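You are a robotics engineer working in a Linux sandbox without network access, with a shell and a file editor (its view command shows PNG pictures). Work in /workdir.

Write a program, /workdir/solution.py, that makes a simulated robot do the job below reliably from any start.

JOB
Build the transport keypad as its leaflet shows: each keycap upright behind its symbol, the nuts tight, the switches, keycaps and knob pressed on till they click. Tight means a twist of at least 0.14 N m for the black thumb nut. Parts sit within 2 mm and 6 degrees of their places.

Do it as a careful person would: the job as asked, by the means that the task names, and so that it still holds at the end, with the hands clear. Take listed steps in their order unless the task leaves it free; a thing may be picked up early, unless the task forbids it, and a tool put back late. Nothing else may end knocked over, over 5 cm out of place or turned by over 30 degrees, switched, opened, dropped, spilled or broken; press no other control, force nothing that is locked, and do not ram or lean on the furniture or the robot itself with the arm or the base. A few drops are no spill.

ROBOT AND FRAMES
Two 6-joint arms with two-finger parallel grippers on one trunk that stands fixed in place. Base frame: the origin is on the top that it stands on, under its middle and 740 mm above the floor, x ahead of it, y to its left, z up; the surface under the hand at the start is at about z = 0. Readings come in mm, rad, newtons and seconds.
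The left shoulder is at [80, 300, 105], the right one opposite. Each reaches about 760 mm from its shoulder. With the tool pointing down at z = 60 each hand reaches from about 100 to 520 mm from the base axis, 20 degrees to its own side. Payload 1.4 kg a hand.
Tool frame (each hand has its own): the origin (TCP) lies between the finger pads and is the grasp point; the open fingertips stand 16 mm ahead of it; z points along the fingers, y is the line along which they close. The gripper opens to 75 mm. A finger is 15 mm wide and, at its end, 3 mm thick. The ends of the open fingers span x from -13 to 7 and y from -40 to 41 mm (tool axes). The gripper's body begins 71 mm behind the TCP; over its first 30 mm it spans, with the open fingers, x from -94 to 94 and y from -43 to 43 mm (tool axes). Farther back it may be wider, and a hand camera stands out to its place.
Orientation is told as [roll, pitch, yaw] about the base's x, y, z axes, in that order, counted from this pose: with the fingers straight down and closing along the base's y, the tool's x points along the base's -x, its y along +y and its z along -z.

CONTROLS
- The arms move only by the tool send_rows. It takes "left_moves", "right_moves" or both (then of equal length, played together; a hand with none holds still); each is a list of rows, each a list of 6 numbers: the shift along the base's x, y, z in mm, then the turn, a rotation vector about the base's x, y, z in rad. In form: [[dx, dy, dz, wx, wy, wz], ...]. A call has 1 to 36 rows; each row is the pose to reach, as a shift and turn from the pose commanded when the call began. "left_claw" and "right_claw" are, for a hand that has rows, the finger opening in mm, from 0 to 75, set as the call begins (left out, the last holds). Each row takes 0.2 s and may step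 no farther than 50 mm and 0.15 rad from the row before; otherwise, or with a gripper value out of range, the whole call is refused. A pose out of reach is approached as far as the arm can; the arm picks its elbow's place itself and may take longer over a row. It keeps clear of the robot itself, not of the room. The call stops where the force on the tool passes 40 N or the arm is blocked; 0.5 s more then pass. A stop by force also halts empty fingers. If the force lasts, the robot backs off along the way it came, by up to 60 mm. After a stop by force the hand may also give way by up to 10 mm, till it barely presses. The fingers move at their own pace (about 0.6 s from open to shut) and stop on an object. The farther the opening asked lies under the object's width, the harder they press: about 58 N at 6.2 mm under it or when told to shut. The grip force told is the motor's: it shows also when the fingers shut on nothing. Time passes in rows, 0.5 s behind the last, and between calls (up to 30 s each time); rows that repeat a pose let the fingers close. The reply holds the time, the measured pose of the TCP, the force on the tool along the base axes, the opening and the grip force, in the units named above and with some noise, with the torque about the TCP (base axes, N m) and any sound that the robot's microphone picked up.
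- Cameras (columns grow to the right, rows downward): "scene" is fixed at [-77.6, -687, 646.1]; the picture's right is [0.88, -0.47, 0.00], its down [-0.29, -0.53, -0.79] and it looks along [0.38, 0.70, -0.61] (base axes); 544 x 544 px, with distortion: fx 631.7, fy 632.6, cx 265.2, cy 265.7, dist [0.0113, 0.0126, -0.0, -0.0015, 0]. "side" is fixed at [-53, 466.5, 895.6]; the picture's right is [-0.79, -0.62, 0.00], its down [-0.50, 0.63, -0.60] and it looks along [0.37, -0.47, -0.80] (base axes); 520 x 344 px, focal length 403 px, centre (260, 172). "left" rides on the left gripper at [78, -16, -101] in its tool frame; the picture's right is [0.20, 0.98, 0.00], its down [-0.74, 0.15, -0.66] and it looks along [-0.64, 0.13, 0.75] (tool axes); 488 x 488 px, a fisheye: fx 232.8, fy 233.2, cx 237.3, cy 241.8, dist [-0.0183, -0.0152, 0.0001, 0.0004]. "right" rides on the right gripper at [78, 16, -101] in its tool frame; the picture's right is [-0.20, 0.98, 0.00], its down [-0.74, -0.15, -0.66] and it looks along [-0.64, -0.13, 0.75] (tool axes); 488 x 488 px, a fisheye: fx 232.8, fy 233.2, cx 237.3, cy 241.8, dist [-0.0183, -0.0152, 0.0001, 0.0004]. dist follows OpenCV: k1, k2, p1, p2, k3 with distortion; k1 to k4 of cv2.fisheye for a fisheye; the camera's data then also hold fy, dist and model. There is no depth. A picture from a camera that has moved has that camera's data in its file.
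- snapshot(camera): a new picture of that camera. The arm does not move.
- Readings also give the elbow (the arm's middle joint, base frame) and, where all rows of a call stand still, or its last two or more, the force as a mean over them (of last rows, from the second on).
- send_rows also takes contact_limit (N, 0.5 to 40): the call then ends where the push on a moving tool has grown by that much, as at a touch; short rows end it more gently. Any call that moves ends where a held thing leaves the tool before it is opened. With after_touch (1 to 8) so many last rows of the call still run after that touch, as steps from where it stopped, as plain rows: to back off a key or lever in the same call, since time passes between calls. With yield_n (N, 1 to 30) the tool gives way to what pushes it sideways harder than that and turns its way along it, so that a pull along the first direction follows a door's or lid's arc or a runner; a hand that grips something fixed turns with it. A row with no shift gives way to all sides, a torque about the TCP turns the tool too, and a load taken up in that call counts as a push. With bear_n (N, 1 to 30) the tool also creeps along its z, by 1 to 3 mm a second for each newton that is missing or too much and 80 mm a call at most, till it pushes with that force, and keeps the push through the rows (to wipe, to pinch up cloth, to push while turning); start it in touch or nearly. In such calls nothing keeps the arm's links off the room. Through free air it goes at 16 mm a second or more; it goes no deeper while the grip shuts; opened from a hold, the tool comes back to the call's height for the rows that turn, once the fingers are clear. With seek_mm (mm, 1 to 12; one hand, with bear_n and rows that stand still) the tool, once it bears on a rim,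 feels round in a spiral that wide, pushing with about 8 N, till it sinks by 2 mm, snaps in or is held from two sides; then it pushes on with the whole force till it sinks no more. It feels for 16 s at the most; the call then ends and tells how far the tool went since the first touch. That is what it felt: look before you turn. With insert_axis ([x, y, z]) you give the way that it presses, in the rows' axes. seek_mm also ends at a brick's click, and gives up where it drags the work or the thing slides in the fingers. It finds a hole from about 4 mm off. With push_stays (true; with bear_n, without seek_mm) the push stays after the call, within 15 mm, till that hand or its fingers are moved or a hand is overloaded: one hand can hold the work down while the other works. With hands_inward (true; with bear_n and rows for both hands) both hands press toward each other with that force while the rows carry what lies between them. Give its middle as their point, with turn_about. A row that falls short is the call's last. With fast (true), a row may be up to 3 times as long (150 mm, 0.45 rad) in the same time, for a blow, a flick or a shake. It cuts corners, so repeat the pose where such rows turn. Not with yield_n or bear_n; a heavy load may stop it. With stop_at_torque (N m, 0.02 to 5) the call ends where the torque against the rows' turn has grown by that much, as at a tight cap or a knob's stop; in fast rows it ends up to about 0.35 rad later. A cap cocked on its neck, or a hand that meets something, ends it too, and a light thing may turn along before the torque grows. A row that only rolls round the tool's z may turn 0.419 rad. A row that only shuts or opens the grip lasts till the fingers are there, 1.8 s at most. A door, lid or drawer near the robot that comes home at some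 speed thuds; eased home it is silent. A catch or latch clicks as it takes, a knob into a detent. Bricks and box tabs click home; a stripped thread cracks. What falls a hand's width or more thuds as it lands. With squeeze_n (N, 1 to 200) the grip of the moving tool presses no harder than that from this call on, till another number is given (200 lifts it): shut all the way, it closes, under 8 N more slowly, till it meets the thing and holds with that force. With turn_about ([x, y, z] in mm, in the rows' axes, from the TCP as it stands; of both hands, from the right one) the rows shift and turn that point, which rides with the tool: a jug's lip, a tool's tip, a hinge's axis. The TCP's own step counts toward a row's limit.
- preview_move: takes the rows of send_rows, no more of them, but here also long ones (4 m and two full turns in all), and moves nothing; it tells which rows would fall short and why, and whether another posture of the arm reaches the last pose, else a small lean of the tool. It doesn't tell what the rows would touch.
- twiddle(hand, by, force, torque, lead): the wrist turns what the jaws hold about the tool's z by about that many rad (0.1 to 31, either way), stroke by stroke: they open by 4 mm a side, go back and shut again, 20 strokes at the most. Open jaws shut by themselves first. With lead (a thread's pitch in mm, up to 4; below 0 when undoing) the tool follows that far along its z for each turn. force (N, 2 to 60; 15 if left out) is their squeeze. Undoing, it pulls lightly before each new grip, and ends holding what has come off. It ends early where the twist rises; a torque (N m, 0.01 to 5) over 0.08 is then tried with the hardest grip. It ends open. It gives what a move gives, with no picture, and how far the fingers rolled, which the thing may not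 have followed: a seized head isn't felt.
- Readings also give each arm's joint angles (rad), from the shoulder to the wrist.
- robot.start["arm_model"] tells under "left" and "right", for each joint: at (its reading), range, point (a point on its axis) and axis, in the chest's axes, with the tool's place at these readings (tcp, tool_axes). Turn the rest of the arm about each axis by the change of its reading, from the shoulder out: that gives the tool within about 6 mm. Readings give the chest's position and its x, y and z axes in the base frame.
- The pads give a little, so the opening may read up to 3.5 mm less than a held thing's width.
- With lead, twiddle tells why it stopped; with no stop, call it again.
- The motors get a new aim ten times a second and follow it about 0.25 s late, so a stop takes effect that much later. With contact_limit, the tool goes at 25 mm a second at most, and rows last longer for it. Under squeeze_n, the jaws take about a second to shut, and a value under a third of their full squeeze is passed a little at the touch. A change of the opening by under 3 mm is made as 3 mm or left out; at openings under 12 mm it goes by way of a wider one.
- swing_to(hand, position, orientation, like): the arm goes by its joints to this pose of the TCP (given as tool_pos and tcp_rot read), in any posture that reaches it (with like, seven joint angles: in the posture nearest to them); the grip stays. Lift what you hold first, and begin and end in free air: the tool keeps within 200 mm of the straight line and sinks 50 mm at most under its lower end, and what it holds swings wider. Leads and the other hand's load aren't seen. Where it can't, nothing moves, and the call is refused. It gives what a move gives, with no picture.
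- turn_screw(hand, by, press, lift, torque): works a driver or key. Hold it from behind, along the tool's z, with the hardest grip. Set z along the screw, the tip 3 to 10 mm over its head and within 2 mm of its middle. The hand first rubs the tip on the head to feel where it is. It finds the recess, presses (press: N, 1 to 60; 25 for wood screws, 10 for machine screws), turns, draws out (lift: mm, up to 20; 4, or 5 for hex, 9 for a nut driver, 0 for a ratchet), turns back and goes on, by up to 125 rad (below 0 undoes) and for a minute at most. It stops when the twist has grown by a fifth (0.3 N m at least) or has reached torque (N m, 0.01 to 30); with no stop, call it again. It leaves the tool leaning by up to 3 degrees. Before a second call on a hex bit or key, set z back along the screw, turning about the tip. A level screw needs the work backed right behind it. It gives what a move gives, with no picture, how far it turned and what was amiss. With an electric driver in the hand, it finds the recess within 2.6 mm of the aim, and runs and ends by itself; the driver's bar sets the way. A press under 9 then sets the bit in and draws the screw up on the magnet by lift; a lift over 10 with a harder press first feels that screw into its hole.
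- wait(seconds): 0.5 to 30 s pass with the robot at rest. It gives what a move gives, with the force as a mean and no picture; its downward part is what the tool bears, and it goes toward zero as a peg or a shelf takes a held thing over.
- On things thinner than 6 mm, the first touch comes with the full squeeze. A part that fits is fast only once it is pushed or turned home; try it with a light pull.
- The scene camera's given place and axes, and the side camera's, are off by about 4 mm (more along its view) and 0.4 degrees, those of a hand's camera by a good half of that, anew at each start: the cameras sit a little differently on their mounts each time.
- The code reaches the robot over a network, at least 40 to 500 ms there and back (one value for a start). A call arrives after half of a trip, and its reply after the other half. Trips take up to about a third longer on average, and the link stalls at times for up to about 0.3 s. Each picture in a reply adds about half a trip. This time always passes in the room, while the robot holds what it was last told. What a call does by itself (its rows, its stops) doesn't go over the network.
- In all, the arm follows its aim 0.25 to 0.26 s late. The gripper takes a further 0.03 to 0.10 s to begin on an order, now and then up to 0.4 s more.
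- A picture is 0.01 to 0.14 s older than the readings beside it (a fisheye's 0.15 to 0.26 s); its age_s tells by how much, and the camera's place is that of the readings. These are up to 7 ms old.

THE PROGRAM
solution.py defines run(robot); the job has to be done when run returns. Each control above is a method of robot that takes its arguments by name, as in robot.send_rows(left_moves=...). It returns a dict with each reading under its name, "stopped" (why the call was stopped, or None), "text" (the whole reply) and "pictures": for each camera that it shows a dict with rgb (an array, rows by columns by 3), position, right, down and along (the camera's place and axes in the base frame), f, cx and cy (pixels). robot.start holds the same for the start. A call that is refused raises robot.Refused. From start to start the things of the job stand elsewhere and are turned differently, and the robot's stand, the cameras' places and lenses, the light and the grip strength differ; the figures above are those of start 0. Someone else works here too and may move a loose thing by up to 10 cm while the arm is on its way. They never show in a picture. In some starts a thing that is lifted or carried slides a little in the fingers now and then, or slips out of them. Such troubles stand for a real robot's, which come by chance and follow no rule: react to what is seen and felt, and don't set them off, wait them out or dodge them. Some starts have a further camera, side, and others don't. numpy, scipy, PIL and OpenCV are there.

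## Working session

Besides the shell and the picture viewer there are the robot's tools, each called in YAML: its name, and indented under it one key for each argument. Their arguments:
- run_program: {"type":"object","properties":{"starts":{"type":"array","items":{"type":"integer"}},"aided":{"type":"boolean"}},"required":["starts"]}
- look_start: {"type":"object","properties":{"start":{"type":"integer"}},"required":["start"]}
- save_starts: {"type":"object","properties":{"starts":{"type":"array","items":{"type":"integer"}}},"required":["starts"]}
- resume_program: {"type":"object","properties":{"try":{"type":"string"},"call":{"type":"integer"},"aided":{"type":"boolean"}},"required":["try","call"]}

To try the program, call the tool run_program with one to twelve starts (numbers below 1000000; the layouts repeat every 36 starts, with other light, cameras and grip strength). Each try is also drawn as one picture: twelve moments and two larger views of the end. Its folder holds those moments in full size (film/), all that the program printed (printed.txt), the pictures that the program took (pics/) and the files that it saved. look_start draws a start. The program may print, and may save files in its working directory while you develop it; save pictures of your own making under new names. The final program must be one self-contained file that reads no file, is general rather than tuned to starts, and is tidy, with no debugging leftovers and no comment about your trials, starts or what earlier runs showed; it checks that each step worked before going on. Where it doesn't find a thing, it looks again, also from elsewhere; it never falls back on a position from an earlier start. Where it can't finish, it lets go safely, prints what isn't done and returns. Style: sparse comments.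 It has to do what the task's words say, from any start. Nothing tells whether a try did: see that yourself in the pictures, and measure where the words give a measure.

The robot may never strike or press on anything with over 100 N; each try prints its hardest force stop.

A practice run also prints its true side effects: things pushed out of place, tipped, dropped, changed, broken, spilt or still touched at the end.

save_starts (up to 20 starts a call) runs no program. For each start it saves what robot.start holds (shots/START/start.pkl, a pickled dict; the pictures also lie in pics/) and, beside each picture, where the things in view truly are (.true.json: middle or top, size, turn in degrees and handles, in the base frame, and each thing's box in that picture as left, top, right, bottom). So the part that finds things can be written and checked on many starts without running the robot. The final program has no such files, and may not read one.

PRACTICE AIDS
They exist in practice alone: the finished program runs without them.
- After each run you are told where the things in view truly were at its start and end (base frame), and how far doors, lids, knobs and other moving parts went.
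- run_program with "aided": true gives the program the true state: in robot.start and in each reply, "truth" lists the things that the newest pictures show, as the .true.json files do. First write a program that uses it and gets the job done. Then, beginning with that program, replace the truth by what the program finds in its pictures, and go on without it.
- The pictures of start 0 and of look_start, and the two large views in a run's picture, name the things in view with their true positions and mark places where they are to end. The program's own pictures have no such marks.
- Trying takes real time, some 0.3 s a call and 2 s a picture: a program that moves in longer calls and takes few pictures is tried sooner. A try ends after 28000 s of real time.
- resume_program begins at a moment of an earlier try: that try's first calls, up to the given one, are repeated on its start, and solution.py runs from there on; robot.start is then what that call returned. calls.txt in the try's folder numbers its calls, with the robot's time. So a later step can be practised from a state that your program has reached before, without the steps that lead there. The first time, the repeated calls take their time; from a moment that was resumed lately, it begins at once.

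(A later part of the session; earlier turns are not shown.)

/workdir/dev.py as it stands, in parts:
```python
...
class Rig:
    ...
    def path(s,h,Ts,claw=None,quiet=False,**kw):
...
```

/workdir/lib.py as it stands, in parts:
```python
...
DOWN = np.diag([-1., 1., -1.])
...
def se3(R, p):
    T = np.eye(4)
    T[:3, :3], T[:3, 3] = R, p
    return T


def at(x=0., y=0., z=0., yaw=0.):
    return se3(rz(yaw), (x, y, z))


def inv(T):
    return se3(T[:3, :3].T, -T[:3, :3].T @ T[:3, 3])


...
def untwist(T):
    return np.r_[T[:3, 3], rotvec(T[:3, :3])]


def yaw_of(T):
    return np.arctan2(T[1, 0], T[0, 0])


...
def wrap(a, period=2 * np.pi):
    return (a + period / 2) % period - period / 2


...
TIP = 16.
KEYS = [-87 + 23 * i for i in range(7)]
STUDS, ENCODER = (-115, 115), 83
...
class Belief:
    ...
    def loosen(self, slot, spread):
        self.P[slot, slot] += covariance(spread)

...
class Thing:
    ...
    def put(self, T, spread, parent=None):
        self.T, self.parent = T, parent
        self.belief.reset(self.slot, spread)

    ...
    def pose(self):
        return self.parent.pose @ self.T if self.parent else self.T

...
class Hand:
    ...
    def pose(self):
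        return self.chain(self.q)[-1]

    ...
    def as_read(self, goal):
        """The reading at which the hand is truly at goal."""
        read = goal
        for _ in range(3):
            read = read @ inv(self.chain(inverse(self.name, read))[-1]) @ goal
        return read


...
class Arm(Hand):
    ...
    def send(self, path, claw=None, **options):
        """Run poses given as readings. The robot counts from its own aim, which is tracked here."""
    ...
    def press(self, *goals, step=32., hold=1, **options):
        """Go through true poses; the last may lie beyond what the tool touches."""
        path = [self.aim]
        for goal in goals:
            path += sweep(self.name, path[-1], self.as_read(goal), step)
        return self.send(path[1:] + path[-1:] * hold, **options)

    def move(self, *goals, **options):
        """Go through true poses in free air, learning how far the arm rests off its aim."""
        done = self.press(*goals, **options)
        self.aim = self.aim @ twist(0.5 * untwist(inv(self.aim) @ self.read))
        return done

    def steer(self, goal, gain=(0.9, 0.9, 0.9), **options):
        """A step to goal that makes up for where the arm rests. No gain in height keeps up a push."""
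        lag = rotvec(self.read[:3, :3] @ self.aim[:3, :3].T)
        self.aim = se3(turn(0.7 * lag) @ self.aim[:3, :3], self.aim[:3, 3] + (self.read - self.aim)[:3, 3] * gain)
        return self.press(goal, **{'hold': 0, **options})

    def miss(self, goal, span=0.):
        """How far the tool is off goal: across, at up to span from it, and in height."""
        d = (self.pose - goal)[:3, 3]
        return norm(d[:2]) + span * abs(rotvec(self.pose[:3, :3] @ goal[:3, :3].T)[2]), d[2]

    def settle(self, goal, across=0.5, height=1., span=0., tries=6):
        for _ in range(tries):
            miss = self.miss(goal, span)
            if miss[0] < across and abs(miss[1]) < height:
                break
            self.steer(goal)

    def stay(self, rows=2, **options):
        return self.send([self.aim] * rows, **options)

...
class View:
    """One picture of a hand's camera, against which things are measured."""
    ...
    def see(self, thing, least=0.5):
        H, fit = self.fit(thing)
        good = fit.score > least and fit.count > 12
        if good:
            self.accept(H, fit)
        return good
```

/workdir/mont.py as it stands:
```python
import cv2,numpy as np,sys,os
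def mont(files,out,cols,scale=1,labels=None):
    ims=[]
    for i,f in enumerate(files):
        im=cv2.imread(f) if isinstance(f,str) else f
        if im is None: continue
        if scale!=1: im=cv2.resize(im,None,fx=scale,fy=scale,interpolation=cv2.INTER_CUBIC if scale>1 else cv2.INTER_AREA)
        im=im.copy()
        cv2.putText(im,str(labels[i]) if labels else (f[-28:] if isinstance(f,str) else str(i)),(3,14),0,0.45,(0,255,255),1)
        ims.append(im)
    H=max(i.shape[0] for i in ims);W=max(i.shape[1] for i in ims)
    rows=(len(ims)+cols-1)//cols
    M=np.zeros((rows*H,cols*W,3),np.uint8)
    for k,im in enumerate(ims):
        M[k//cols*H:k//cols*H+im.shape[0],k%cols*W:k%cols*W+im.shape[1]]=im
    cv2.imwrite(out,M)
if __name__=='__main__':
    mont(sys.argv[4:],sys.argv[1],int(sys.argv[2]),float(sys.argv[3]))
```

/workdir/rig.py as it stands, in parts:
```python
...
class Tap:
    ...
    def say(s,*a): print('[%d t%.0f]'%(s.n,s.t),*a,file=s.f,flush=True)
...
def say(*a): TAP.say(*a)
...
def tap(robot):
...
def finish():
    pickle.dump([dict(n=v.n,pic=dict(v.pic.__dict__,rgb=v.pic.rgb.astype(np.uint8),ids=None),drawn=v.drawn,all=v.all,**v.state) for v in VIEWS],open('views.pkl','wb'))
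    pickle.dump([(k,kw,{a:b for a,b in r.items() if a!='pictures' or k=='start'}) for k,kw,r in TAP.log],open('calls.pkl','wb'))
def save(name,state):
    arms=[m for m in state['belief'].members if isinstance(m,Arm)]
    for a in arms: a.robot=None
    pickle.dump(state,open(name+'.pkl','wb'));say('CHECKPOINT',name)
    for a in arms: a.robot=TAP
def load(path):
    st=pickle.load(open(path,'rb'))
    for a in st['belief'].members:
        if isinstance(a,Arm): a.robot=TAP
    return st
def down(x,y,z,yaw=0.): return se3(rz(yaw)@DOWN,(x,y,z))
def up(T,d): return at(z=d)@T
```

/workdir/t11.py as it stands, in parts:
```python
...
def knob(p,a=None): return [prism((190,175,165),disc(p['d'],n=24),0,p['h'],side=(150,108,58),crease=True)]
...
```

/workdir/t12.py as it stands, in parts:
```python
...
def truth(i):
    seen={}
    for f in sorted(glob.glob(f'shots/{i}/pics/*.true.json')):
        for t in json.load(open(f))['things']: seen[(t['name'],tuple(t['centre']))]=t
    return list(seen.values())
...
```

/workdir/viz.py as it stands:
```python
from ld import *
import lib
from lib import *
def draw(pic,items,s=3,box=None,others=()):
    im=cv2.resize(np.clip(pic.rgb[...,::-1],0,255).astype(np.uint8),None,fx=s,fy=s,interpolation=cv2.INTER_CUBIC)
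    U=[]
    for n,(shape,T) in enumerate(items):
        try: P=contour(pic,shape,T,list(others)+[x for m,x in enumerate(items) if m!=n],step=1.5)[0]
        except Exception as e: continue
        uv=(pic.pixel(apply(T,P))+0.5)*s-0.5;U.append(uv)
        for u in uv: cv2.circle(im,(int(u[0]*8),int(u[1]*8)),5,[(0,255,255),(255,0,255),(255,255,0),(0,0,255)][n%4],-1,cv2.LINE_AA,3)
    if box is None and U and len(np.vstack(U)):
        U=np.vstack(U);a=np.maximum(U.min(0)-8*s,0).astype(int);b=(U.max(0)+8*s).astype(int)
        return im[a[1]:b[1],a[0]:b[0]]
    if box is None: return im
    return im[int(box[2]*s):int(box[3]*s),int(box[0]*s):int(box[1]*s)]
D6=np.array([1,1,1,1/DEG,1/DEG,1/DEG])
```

View /workdir/v/a.png

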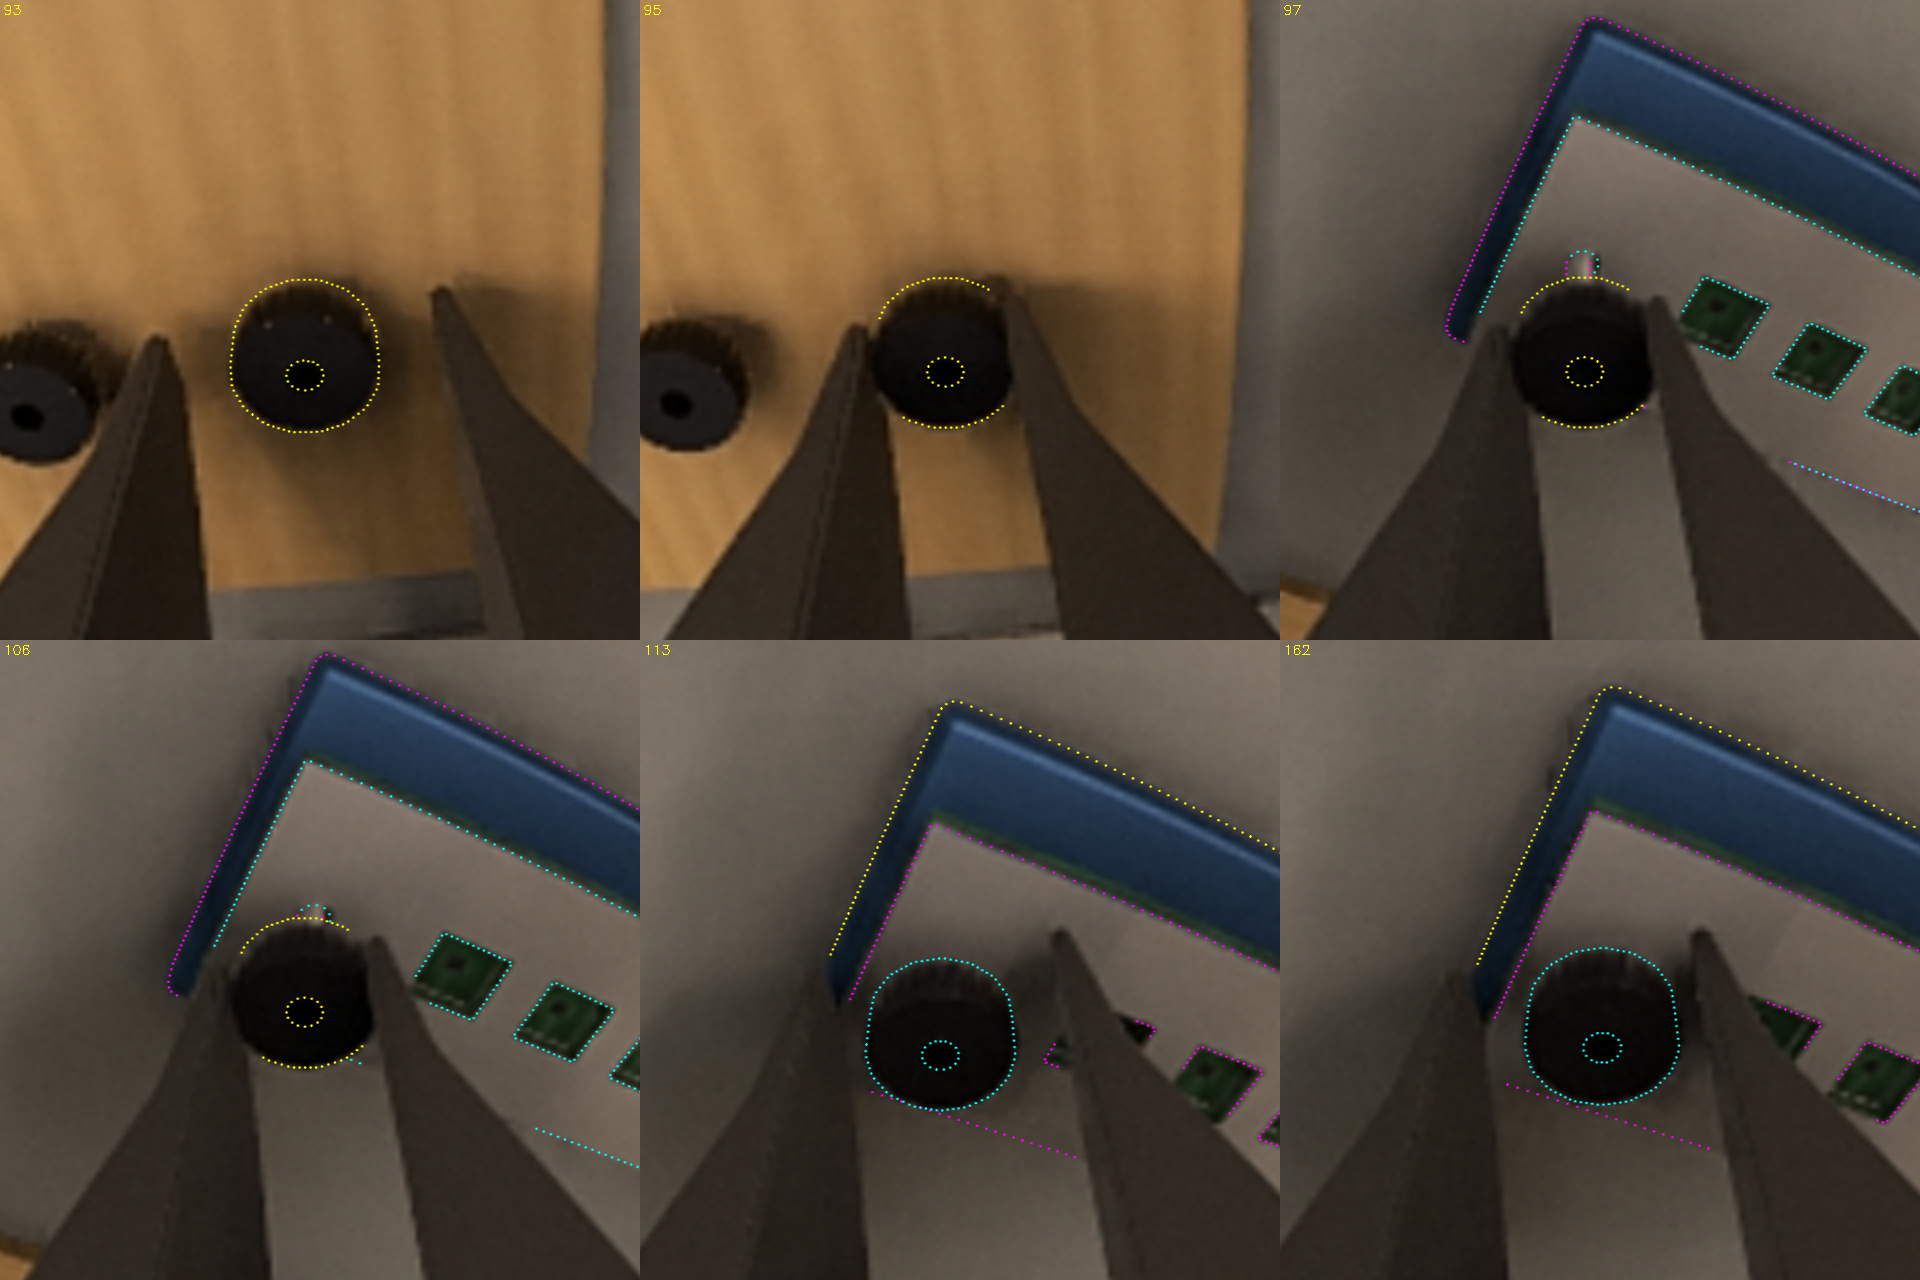

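```bash
cd /workdir; grep CHECK runs/011_*/out.txt; python - <<'E'
from t12 import truth
for t in truth(0): print(t['name'],t['size'],t['foot_top_z'],{k:v for k,v in t.items() if k not in('name','size','foot_top_z','centre','yaw','tilt','box')})
E
cp solution.py test_b.py; cat > solution.py <<'E'
import sys; sys.path.insert(0,'/workdir')
from rig import *
START=int(os.getcwd().split('start')[-1]) if 'start' in os.getcwd() else 0
def run(robot):
  robot=tap(robot);say(os.getcwd())
  try:
    ST=load(f'/workdir/runs/011_start{START}/'+('c2' if START==0 else 'c1')+'.pkl')
    b,L,R,th=ST['belief'],ST['L'],ST['R'],ST['th']
    base,tray,rack,plate,board=th[:5];nuts=th[5:7];sw=th[7:14];caps=th[14:21];knob=th[21]
    def look(a,*ts):
        v=View(a,th);return [v.see(t) for t in ts]
    def lower(arm,part,seat,entry,end,span=0,across=.5):
        G=lambda z:base.pose@at(z=z)@seat@inv(part.T)
        arm.settle(G(entry+3),across,1.5,span)
        z=arm.miss(G(0))[1]
        while True:
            z-=2.5
            arm.steer(G(z),(.9,.9,0));off=untwist(inv(base.pose@seat)@part.pose)*D6;say('   off',off,'aim z %.1f'%z)
            if off[2]-z>9 or z<end-6: return z
    if START==0:
        nut=nuts[0];a0,a1=np.pi+2.45,np.pi-1.05
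        G=lambda a,z:base.pose@down(-115,0,z+TIP+5,a)
        def roll(a,b_,z,n): return [R.as_read(G(x,z)) for x in np.linspace(a,b_,n+1)[1:]]
        R.press(G(np.pi-.6,31))
        nut.put(at(-115,0,32.5),(.1,.1,2,.005,.005,.001),base);h=32.5;a=np.pi-.6
        for k in range(19):
            R.steer(R.pose);R.send([R.aim]*3+roll(a,a0,h,9)+roll(a0,a0,h,1),claw=31,fast=True)
            if k%2==0:
                b.loosen(nut.slot,(0,0,1,0,0,0));b.loosen(base.slot,(1,1,0,0,0,.01));look(R,base,plate,nut);say('nut',nut.T[:3,3],'base',untwist(base.pose)*D6)
            R.settle(G(a0,h),1.5,1.5,tries=2)
            R.stay(4,claw=0,squeeze_n=12 if k<16 else 20)
            for x,y in((a0,a0-1.2),(a0-1.2,a1)):
                ok=R.send(roll(x,y,h-2,5 if x==a0 else 9),fast=True,stop_at_torque=.2)
                if not ok: break
            a=yaw_of(inv(base.pose)@R.pose@se3(DOWN,(0,0,0)));a=np.pi+wrap(a-np.pi)
            P=inv(base.pose)@R.pose;say('stroke',k,P[:3,3]-(-115,0,TIP+5),'turned %.2f'%(a0-a));h=max(27,h-.8*(a0-a)/6.28)
        R.stay(3,claw=34);R.move(up(R.pose,40))
    else:
        def fit_on(arm,part,g,seat,entry,claw,*see):
            arm.move(up(arm.pose,30),up(part.pose@g,25),claw=claw,hold=2);look(arm,part)
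            arm.move(up(part.pose@g,1),step=10);arm.settle(part.pose@g,.7,.7);look(arm,part)
            arm.stay(6,claw=0,squeeze_n=40)
            T=inv(arm.pose)@part.pose;say('in hand',untwist(g@T)*D6);T=se3(inv(g)[:3,:3],(T[0,3],0,T[2,3]));part.put(T,(.6,.6,.5,.01,.01,.01),arm)
            arm.move(up(arm.pose,45),base.pose@at(z=entry+8)@seat@inv(part.T),hold=2);look(arm,part,base,plate,*see)
            say('in hand',untwist(g@part.T)*D6)
            z=lower(arm,part,seat,entry,0);look(arm,part)
            while z>-50:
                z-=5;arm.steer(base.pose@at(z=z)@seat@inv(part.T),(0,0,0));say('   off',untwist(inv(base.pose@seat)@part.pose)*D6,'aim z %.1f'%z)
                if 'click' in arm.reply['text']: break
            arm.press(base.pose@at(z=-2)@seat@inv(part.T));say('   off',untwist(inv(base.pose@seat)@part.pose)*D6)
            arm.steer(arm.pose);arm.stay(3,claw=claw);part.put(seat,(1,1,3,.02,.02,.05),base)
            arm.move(up(arm.pose,25),hold=2);look(arm,base,plate,part);say('on base',part.kind,untwist(inv(seat)@part.T)*D6)
        for i in range(3):
            fit_on(L,sw[i],down(0,0,TIP+(6,7,5.5)[i]),at(KEYS[2+i],0,22,np.pi),5,30)
        L.move(up(L.pose,30),down(300,300,100))
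        save('c3',ST)
        for i in range(2):
            fit_on(R,caps[2+i],down(0,0,TIP+2.5,(0,np.pi/2)[i]),at(KEYS[2+i],0,33,np.pi-(0,np.pi/2)[i]),4,32,sw[i])
        knob.T=at(*knob.T[:3,3])
        fit_on(R,knob,down(0,0,TIP+5),at(ENCODER,0,29,np.pi+1),10,44,board)
        R.move(up(R.pose,30))
    save('end',ST)
  finally: finish()
E
```

```text
runs/011_start0/out.txt:[83 t124] CHECKPOINT c1
runs/011_start0/out.txt:[106 t148] CHECKPOINT c2
runs/011_start36/out.txt:[82 t120] CHECKPOINT c1
runs/011_start36/out.txt:[103 t142] CHECKPOINT c2
runs/011_start72/out.txt:[82 t155] CHECKPOINT c1
runs/011_start72/out.txt:[104 t187] CHECKPOINT c2
keypad base [262.0, 75.0, 40.0] [0.0, 40.0] {}
circuit board [256.0, 50.0, 19.0] [0.0, 43.0] {}
switch plate [256.0, 50.0, 2.0] [18.0, 20.0] {}
black thumb nut [22.0, 22.0, 13.0] [8.0, 21.0] {}
black thumb nut [22.0, 22.0, 13.0] [8.0, 21.0] {}
key switch [16.0, 16.0, 15.0] [8.0, 23.0] {}
key switch [16.0, 16.0, 15.0] [8.0, 23.0] {}
key switch [16.0, 16.0, 15.0] [8.0, 23.0] {}
key switch [16.0, 16.0, 15.0] [8.0, 23.0] {}
key switch [16.0, 16.0, 15.0] [8.0, 23.0] {}
key switch [16.0, 16.0, 15.0] [8.0, 23.0] {}
key switch [16.0, 16.0, 15.0] [8.0, 23.0] {}
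grey keycap [18.0, 18.0, 10.0] [8.0, 19.0] {}
blue keycap [18.0, 18.0, 10.0] [8.0, 19.0] {}
green keycap [18.0, 18.0, 10.0] [8.0, 19.0] {}
white keycap [18.0, 18.0, 10.0] [8.0, 19.0] {}
```

resume_program:
  try: "011_start0"
  call: 106

```text
start 0: the program ran to its end; ended at 393 s after 129 calls; force stops 0; side effects: none; picture: runs/012_start0/film.png
truly, at the start (base frame, mm): keypad base middle [314.0, -1.0, 20.0], turned 154.0 degrees; circuit board middle [488.0, 269.0, 21.0], turned 162.0 degrees; switch plate middle [379.0, 267.0, 19.0], turned -90.0 degrees; black thumb nut middle [437.0, -205.0, 15.0], turned 101.0 degrees; black thumb nut middle [436.0, -249.0, 15.0], turned 99.0 degrees; key switch middle [291.0, 351.0, 16.0], turned -90.0 degrees; key switch middle [291.0, 295.0, 16.0], turned -90.0 degrees; key switch middle [291.0, 239.0, 16.0], turned -90.0 degrees; key switch middle [291.0, 183.0, 16.0], turned -90.0 degrees; key switch middle [231.0, 323.0, 16.0], turned -90.0 degrees; key switch middle [242.0, 282.0, 16.0], turned 165.0 degrees; key switch middle [231.0, 211.0, 16.0], turned -90.0 degrees; grey keycap middle [252.0, -225.0, 13.0], turned -94.0 degrees; blue keycap middle [320.0, -257.0, 13.0], turned -94.0 degrees; green keycap middle [252.0, -343.0, 13.0], turned -21.0 degrees; white keycap middle [312.0, -369.0, 13.0], turned -94.0 degrees
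truly, at the end (base frame, mm): keypad base middle [261.0, -32.0, 20.0], turned 169.0 degrees; circuit board middle [261.0, -32.0, 30.0], turned 169.0 degrees; switch plate middle [260.0, -32.0, 27.0], turned 168.0 degrees; black thumb nut middle [373.0, -55.0, 39.0], turned -35.0 degrees; black thumb nut middle [436.0, -249.0, 15.0], turned 99.0 degrees; key switch middle [291.0, 351.0, 16.0], turned -90.0 degrees; key switch middle [291.0, 295.0, 16.0], turned -90.0 degrees; key switch middle [291.0, 239.0, 16.0], turned -90.0 degrees; key switch middle [291.0, 183.0, 16.0], turned -90.0 degrees; key switch middle [231.0, 323.0, 16.0], turned -90.0 degrees; key switch middle [242.0, 282.0, 16.0], turned 165.0 degrees; key switch middle [231.0, 211.0, 16.0], turned -90.0 degrees; grey keycap middle [252.0, -225.0, 13.0], turned -94.0 degrees; blue keycap middle [320.0, -257.0, 13.0], turned -94.0 degrees; green keycap middle [252.0, -343.0, 13.0], turned -21.0 degrees; white keycap middle [312.0, -369.0, 13.0], turned -94.0 degrees
```

resume_program:
  try: "011_start36"
  call: 82

```text
start 36: the program ran to its end; ended at 341 s after 224 calls; force stops 0; side effects: none; picture: runs/013_start36/film.png
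truly, at the start (base frame, mm): keypad base middle [314.0, -1.0, 20.0], turned 154.0 degrees; circuit board middle [488.0, 269.0, 21.0], turned 162.0 degrees; switch plate middle [379.0, 267.0, 19.0], turned -90.0 degrees; black thumb nut middle [437.0, -205.0, 15.0], turned 101.0 degrees; black thumb nut middle [436.0, -249.0, 15.0], turned 99.0 degrees; key switch middle [291.0, 351.0, 16.0], turned -90.0 degrees; key switch middle [291.0, 295.0, 16.0], turned -90.0 degrees; key switch middle [291.0, 239.0, 16.0], turned -90.0 degrees; key switch middle [291.0, 183.0, 16.0], turned -90.0 degrees; key switch middle [231.0, 323.0, 16.0], turned -90.0 degrees; key switch middle [242.0, 282.0, 16.0], turned 165.0 degrees; key switch middle [231.0, 211.0, 16.0], turned -90.0 degrees; grey keycap middle [252.0, -225.0, 13.0], turned -94.0 degrees; blue keycap middle [320.0, -257.0, 13.0], turned -94.0 degrees; green keycap middle [252.0, -343.0, 13.0], turned -21.0 degrees; white keycap middle [312.0, -369.0, 13.0], turned -94.0 degrees
truly, at the end (base frame, mm): keypad base middle [268.0, -13.0, 20.0], turned 180.0 degrees; circuit board middle [268.0, -13.0, 30.0], turned -180.0 degrees; switch plate middle [268.0, -14.0, 27.0], turned 180.0 degrees; black thumb nut middle [437.0, -205.0, 15.0], turned 101.0 degrees; black thumb nut middle [436.0, -249.0, 15.0], turned 99.0 degrees; key switch middle [309.0, -14.0, 31.0], turned -90.0 degrees; key switch middle [286.0, -14.0, 31.0], turned -91.0 degrees; key switch middle [263.0, -14.0, 31.0], turned -90.0 degrees; key switch middle [291.0, 183.0, 16.0], turned -90.0 degrees; key switch middle [231.0, 323.0, 16.0], turned -90.0 degrees; key switch middle [242.0, 282.0, 16.0], turned 165.0 degrees; key switch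 middle [231.0, 211.0, 16.0], turned -90.0 degrees; grey keycap middle [252.0, -225.0, 13.0], turned -94.0 degrees; blue keycap middle [320.0, -257.0, 13.0], turned -94.0 degrees; green keycap middle [250.0, -346.0, 13.0], turned -21.0 degrees; white keycap middle [313.0, -368.0, 13.0], turned -95.0 degrees
```

```bash
cd /workdir; ls runs | tail -n 3; cut -c1-210 runs/012_start0/out.txt | grep -v " fit " | tail -n 62
```

```text
011_start72
012_start0
013_start36
[77 t297] r send 4 {'squeeze_n': 12, 'right_claw': 0.0} [384.31 -21.31  48.41] yaw138.6 tilt0.1 F [ 0.29  0.13 -0.18] Tz -0.01 w 0.0 33.7
[78 t299] r send 5 {'fast': True, 'stop_at_torque': 0.2} [382.19 -17.4   51.21] yaw70.3 tilt0.6 F [-4.  -3.5 -1.6] Tz 0.05 w 0.0 33.4
[79 t301] r send 9 {'fast': True, 'stop_at_torque': 0.2} [383.49 -19.38  46.71] yaw-61.7 tilt0.9 F [1.9 1.6 0.3] Tz 0.0 w 0.0 32.7
[79 t301] stroke 11 [ 0.43 -1.09 25.72] turned 3.49
[80 t302] r send 1  [383.46 -19.7   46.52] yaw-61.7 tilt1.0 F [0.2 1.5 0. ] Tz 0.0 w 0.0 33.5
[81 t305] r send 13 {'fast': True, 'right_claw': 31.0} [386.91 -24.02  47.71] yaw137.8 tilt0.9 F [1.9 1.1 0.9] Tz 0.0 w 31.1 0.0
[82 t305] nut [-114.9     0.09   30.88] base [268.96 -16.39  -0.04  -0.02  -0.01 177.96]
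[83 t307] r send 1  [383.94 -19.91  48.6 ] yaw138.3 tilt0.1 F [3.8 3.9 0.6] Tz -0.05 w 31.1 0.0
[84 t310] r send 4 {'squeeze_n': 12, 'right_claw': 0.0} [383.72 -19.81  49.58] yaw138.3 tilt0.3 F [1.3  1.2  0.09] Tz 0.0 w 0.0 33.8
[85 t312] r send 5 {'fast': True, 'stop_at_torque': 0.2} [381.4  -16.81  50.71] yaw70.3 tilt0.6 F [-4.7 -4.3 -2.3] Tz 0.02 w 0.0 33.4
[86 t314] r send 9 {'fast': True, 'stop_at_torque': 0.2} [382.66 -18.59  46.74] yaw-61.6 tilt0.6 F [5.1 3.1 0.3] Tz 0.03 w 0.0 33.1
[86 t314] stroke 12 [ 1.28 -1.85 25.76] turned 3.49
[87 t315] r send 1  [383.   -19.56  46.48] yaw-61.6 tilt0.7 F [ 0.8  1.  -0.6] Tz -0.02 w 0.0 33.6
[88 t318] r send 13 {'fast': True, 'right_claw': 31.0} [387.9  -24.54  47.84] yaw137.3 tilt0.4 F [3.3 4.6 0.8] Tz -0.03 w 31.1 0.1
[89 t319] r send 1  [383.55 -19.93  47.3 ] yaw138.2 tilt0.2 F [ 1.2  0.2 -0.1] Tz -0.04 w 31.1 0.0
[90 t322] r send 4 {'squeeze_n': 12, 'right_claw': 0.0} [383.72 -19.81  46.8 ] yaw138.3 tilt0.1 F [1.36 0.98 0.1 ] Tz -0.02 w 0.0 31.9
[91 t324] r send 5 {'fast': True, 'stop_at_torque': 0.2} [380.5  -16.03  49.38] yaw70.3 tilt0.5 F [-4.7 -4.3 -1.2] Tz 0.03 w 0.0 31.8
[92 t326] r send 9 {'fast': True, 'stop_at_torque': 0.2} [382.29 -19.31  45.29] yaw-61.5 tilt0.9 F [1.8 1.6 0.3] Tz 0.0 w 0.0 32.0
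[92 t326] stroke 13 [ 1.63 -1.12 24.31] turned 3.49
[93 t327] r send 1  [382.03 -19.47  45.58] yaw-61.5 tilt0.8 F [1.2 1.4 0.3] Tz 0.0 w 0.0 31.7
[94 t330] r send 13 {'fast': True, 'right_claw': 31.0} [385.91 -21.59  48.09] yaw137.8 tilt0.8 F [ 1.1  0.9 -0.1] Tz 0.0 w 31.1 0.0
[95 t330] nut [-114.9     0.09   30.88] base [268.96 -16.39  -0.04  -0.02  -0.01 177.96]
[96 t332] r send 1  [384.73 -22.31  48.61] yaw138.1 tilt0.3 F [ 2.5  2.8 -0.8] Tz -0.02 w 31.1 0.1
[97 t333] r send 1  [383.62 -20.02  48.21] yaw138.6 tilt0.2 F [1.8 2.1 0.5] Tz -0.01 w 31.1 0.0
[98 t336] r send 4 {'squeeze_n': 12, 'right_claw': 0.0} [382.73 -19.33  48.  ] yaw138.4 tilt0.2 F [1.44 1.18 0.12] Tz 0.0 w 0.0 33.2
[99 t337] r send 5 {'fast': True, 'stop_at_torque': 0.2} [380.91 -16.32  49.4 ] yaw70.4 tilt0.5 F [-5.6 -6.3 -2.2] Tz 0.05 w 0.0 33.5
[100 t340] r send 9 {'fast': True, 'stop_at_torque': 0.2} [382.31 -18.63  44.97] yaw-61.9 tilt0.8 F [5.  3.2 1.1] Tz 0.03 w 0.0 33.3
[100 t340] stroke 14 [ 1.64 -1.8  23.99] turned 3.49
[101 t341] r send 1  [382.07 -18.76  44.7 ] yaw-61.8 tilt0.9 F [ 1.9  1.8 -0.5] Tz -0.01 w 0.0 33.3
[102 t344] r send 13 {'fast': True, 'right_claw': 31.0} [386.07 -22.57  48.5 ] yaw137.9 tilt0.7 F [1.9 0.5 0.6] Tz 0.01 w 31.1 0.1
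[103 t345] r send 1  [383.93 -21.22  47.51] yaw138.1 tilt0.3 F [ 0.8  1.4 -0.1] Tz 0.01 w 31.1 0.1
[104 t348] r send 4 {'squeeze_n': 12, 'right_claw': 0.0} [383.02 -20.93  47.71] yaw138.3 tilt0.2 F [ 0.78  0.54 -0.02] Tz 0.04 w 0.0 0.1
[105 t349] r send 5 {'fast': True, 'stop_at_torque': 0.2} [380.12 -15.94  49.49] yaw70.4 tilt0.5 F [-3.9 -4.3 -1.1] Tz 0.01 w 0.0 0.0
[106 t352] r send 9 {'fast': True, 'stop_at_torque': 0.2} [382.2  -18.1   45.49] yaw-61.6 tilt0.9 F [3.9 2.5 0.1] Tz 0.03 w 0.0 0.0
[106 t352] stroke 15 [ 1.76 -2.32 24.51] turned 3.49
[107 t353] r send 1  [382.62 -19.1   44.83] yaw-61.7 tilt1.0 F [-1.2  0.7 -0.4] Tz -0.02 w 0.0 0.1
[108 t356] r send 13 {'fast': True, 'right_claw': 31.0} [385.89 -24.32  49.37] yaw138.0 tilt0.7 F [-0.4  0.3 -0.7] Tz 0.03 w 31.1 0.0
[109 t356] nut [-114.9     0.09   30.88] base [268.96 -16.39  -0.04  -0.02  -0.01 177.96]
[110 t358] r send 1  [385.13 -20.53  47.89] yaw137.9 tilt0.1 F [1.  1.  0.6] Tz 0.01 w 31.1 0.1
[111 t361] r send 4 {'squeeze_n': 20, 'right_claw': 0.0} [384.02 -20.53  48.62] yaw138.0 tilt0.2 F [-0.06 -0.14 -0.16] Tz -0.03 w 0.0 31.8
[112 t362] r send 5 {'fast': True, 'stop_at_torque': 0.2} [382.2  -17.32  49.6 ] yaw70.1 tilt0.4 F [-3.5 -2.1 -1.7] Tz 0.01 w 0.0 31.5
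[113 t365] r send 9 {'fast': True, 'stop_at_torque': 0.2} [384.13 -19.07  44.66] yaw-62.0 tilt0.7 F [4.4 4.  0.6] Tz 0.04 w 0.0 31.8
[113 t365] stroke 16 [-0.2  -1.43 23.68] turned 3.50
[114 t365] r send 1  [383.51 -19.75  43.08] yaw-62.3 tilt0.9 F [1.1 0.4 0.4] Tz 0.04 w 0.0 32.4
[115 t369] r send 13 {'fast': True, 'right_claw': 31.0} [385.98 -24.16  48.76] yaw137.5 tilt0.4 F [3.8 3.6 0. ] Tz -0.02 w 31.1 0.1
[116 t370] r send 1  [384.07 -19.73  48.43] yaw138.2 tilt0.1 F [2.5 1.4 1.1] Tz -0.02 w 31.1 0.2
[117 t373] r send 4 {'squeeze_n': 20, 'right_claw': 0.0} [383.76 -19.24  48.49] yaw138.3 tilt0.2 F [ 0.09 -0.02 -0.29] Tz -0.02 w 0.0 33.2
[118 t374] r send 5 {'fast': True, 'stop_at_torque': 0.2} [381.1  -17.43  48.99] yaw70.4 tilt0.3 F [-6.4 -4.  -1.4] Tz 0.01 w 0.0 33.2
[119 t377] r send 9 {'fast': True, 'stop_at_torque': 0.2} [383.09 -18.79  45.  ] yaw-61.7 tilt0.8 F [3.6 2.6 0.1] Tz 0.0 w 0.0 33.3
[119 t377] stroke 17 [ 0.85 -1.66 24.01] turned 3.49
[120 t378] r send 1  [382.71 -19.03  43.99] yaw-61.8 tilt0.9 F [-2.3 -0.7 -0.3] Tz 0.03 w 0.0 33.4
[121 t381] r send 13 {'fast': True, 'right_claw': 31.0} [385.3  -24.32  49.49] yaw137.8 tilt0.9 F [-3.1 -2.  -1.1] Tz -0.02 w 31.1 0.0
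[122 t381] nut [-114.9     0.09   30.88] base [268.96 -16.39  -0.04  -0.02  -0.01 177.96]
[123 t382] r send 1  [384.53 -18.72  47.58] yaw138.4 tilt0.1 F [ 1.3  1.5 -1.1] Tz 0.03 w 31.1 0.1
[124 t383] r send 1  [383.18 -20.81  47.89] yaw138.4 tilt0.2 F [3.9 3.9 0.8] Tz -0.01 w 31.1 0.0
[125 t386] r send 4 {'squeeze_n': 20, 'right_claw': 0.0} [382.66 -20.9   47.62] yaw138.4 tilt0.2 F [ 0.43  0.63 -0.06] Tz -0.01 w 0.0 33.7
[126 t388] r send 5 {'fast': True, 'stop_at_torque': 0.2} [382.58 -18.13  48.91] yaw70.1 tilt0.4 F [-2.6 -1.9 -2.1] Tz -0.02 w 0.0 32.5
[127 t390] r send 9 {'fast': True, 'stop_at_torque': 0.2} [382.44 -18.98  45.45] yaw-61.8 tilt0.7 F [5.6 4.  0.2] Tz 0.07 w 0.0 32.8
[127 t390] stroke 18 [ 1.5  -1.45 24.46] turned 3.49
[128 t392] r send 3 {'right_claw': 34.0} [386.04 -17.45  44.84] yaw-62.0 tilt0.3 F [1.33 1.48 0.35] Tz 0.01 w 33.9 0.1
[129 t393] r send 4  [386.68 -16.82  85.81] yaw-61.9 tilt0.3 F [0.6 0.5 0.9] Tz -0.02 w 33.9 0.1
[129 t393] CHECKPOINT end
```

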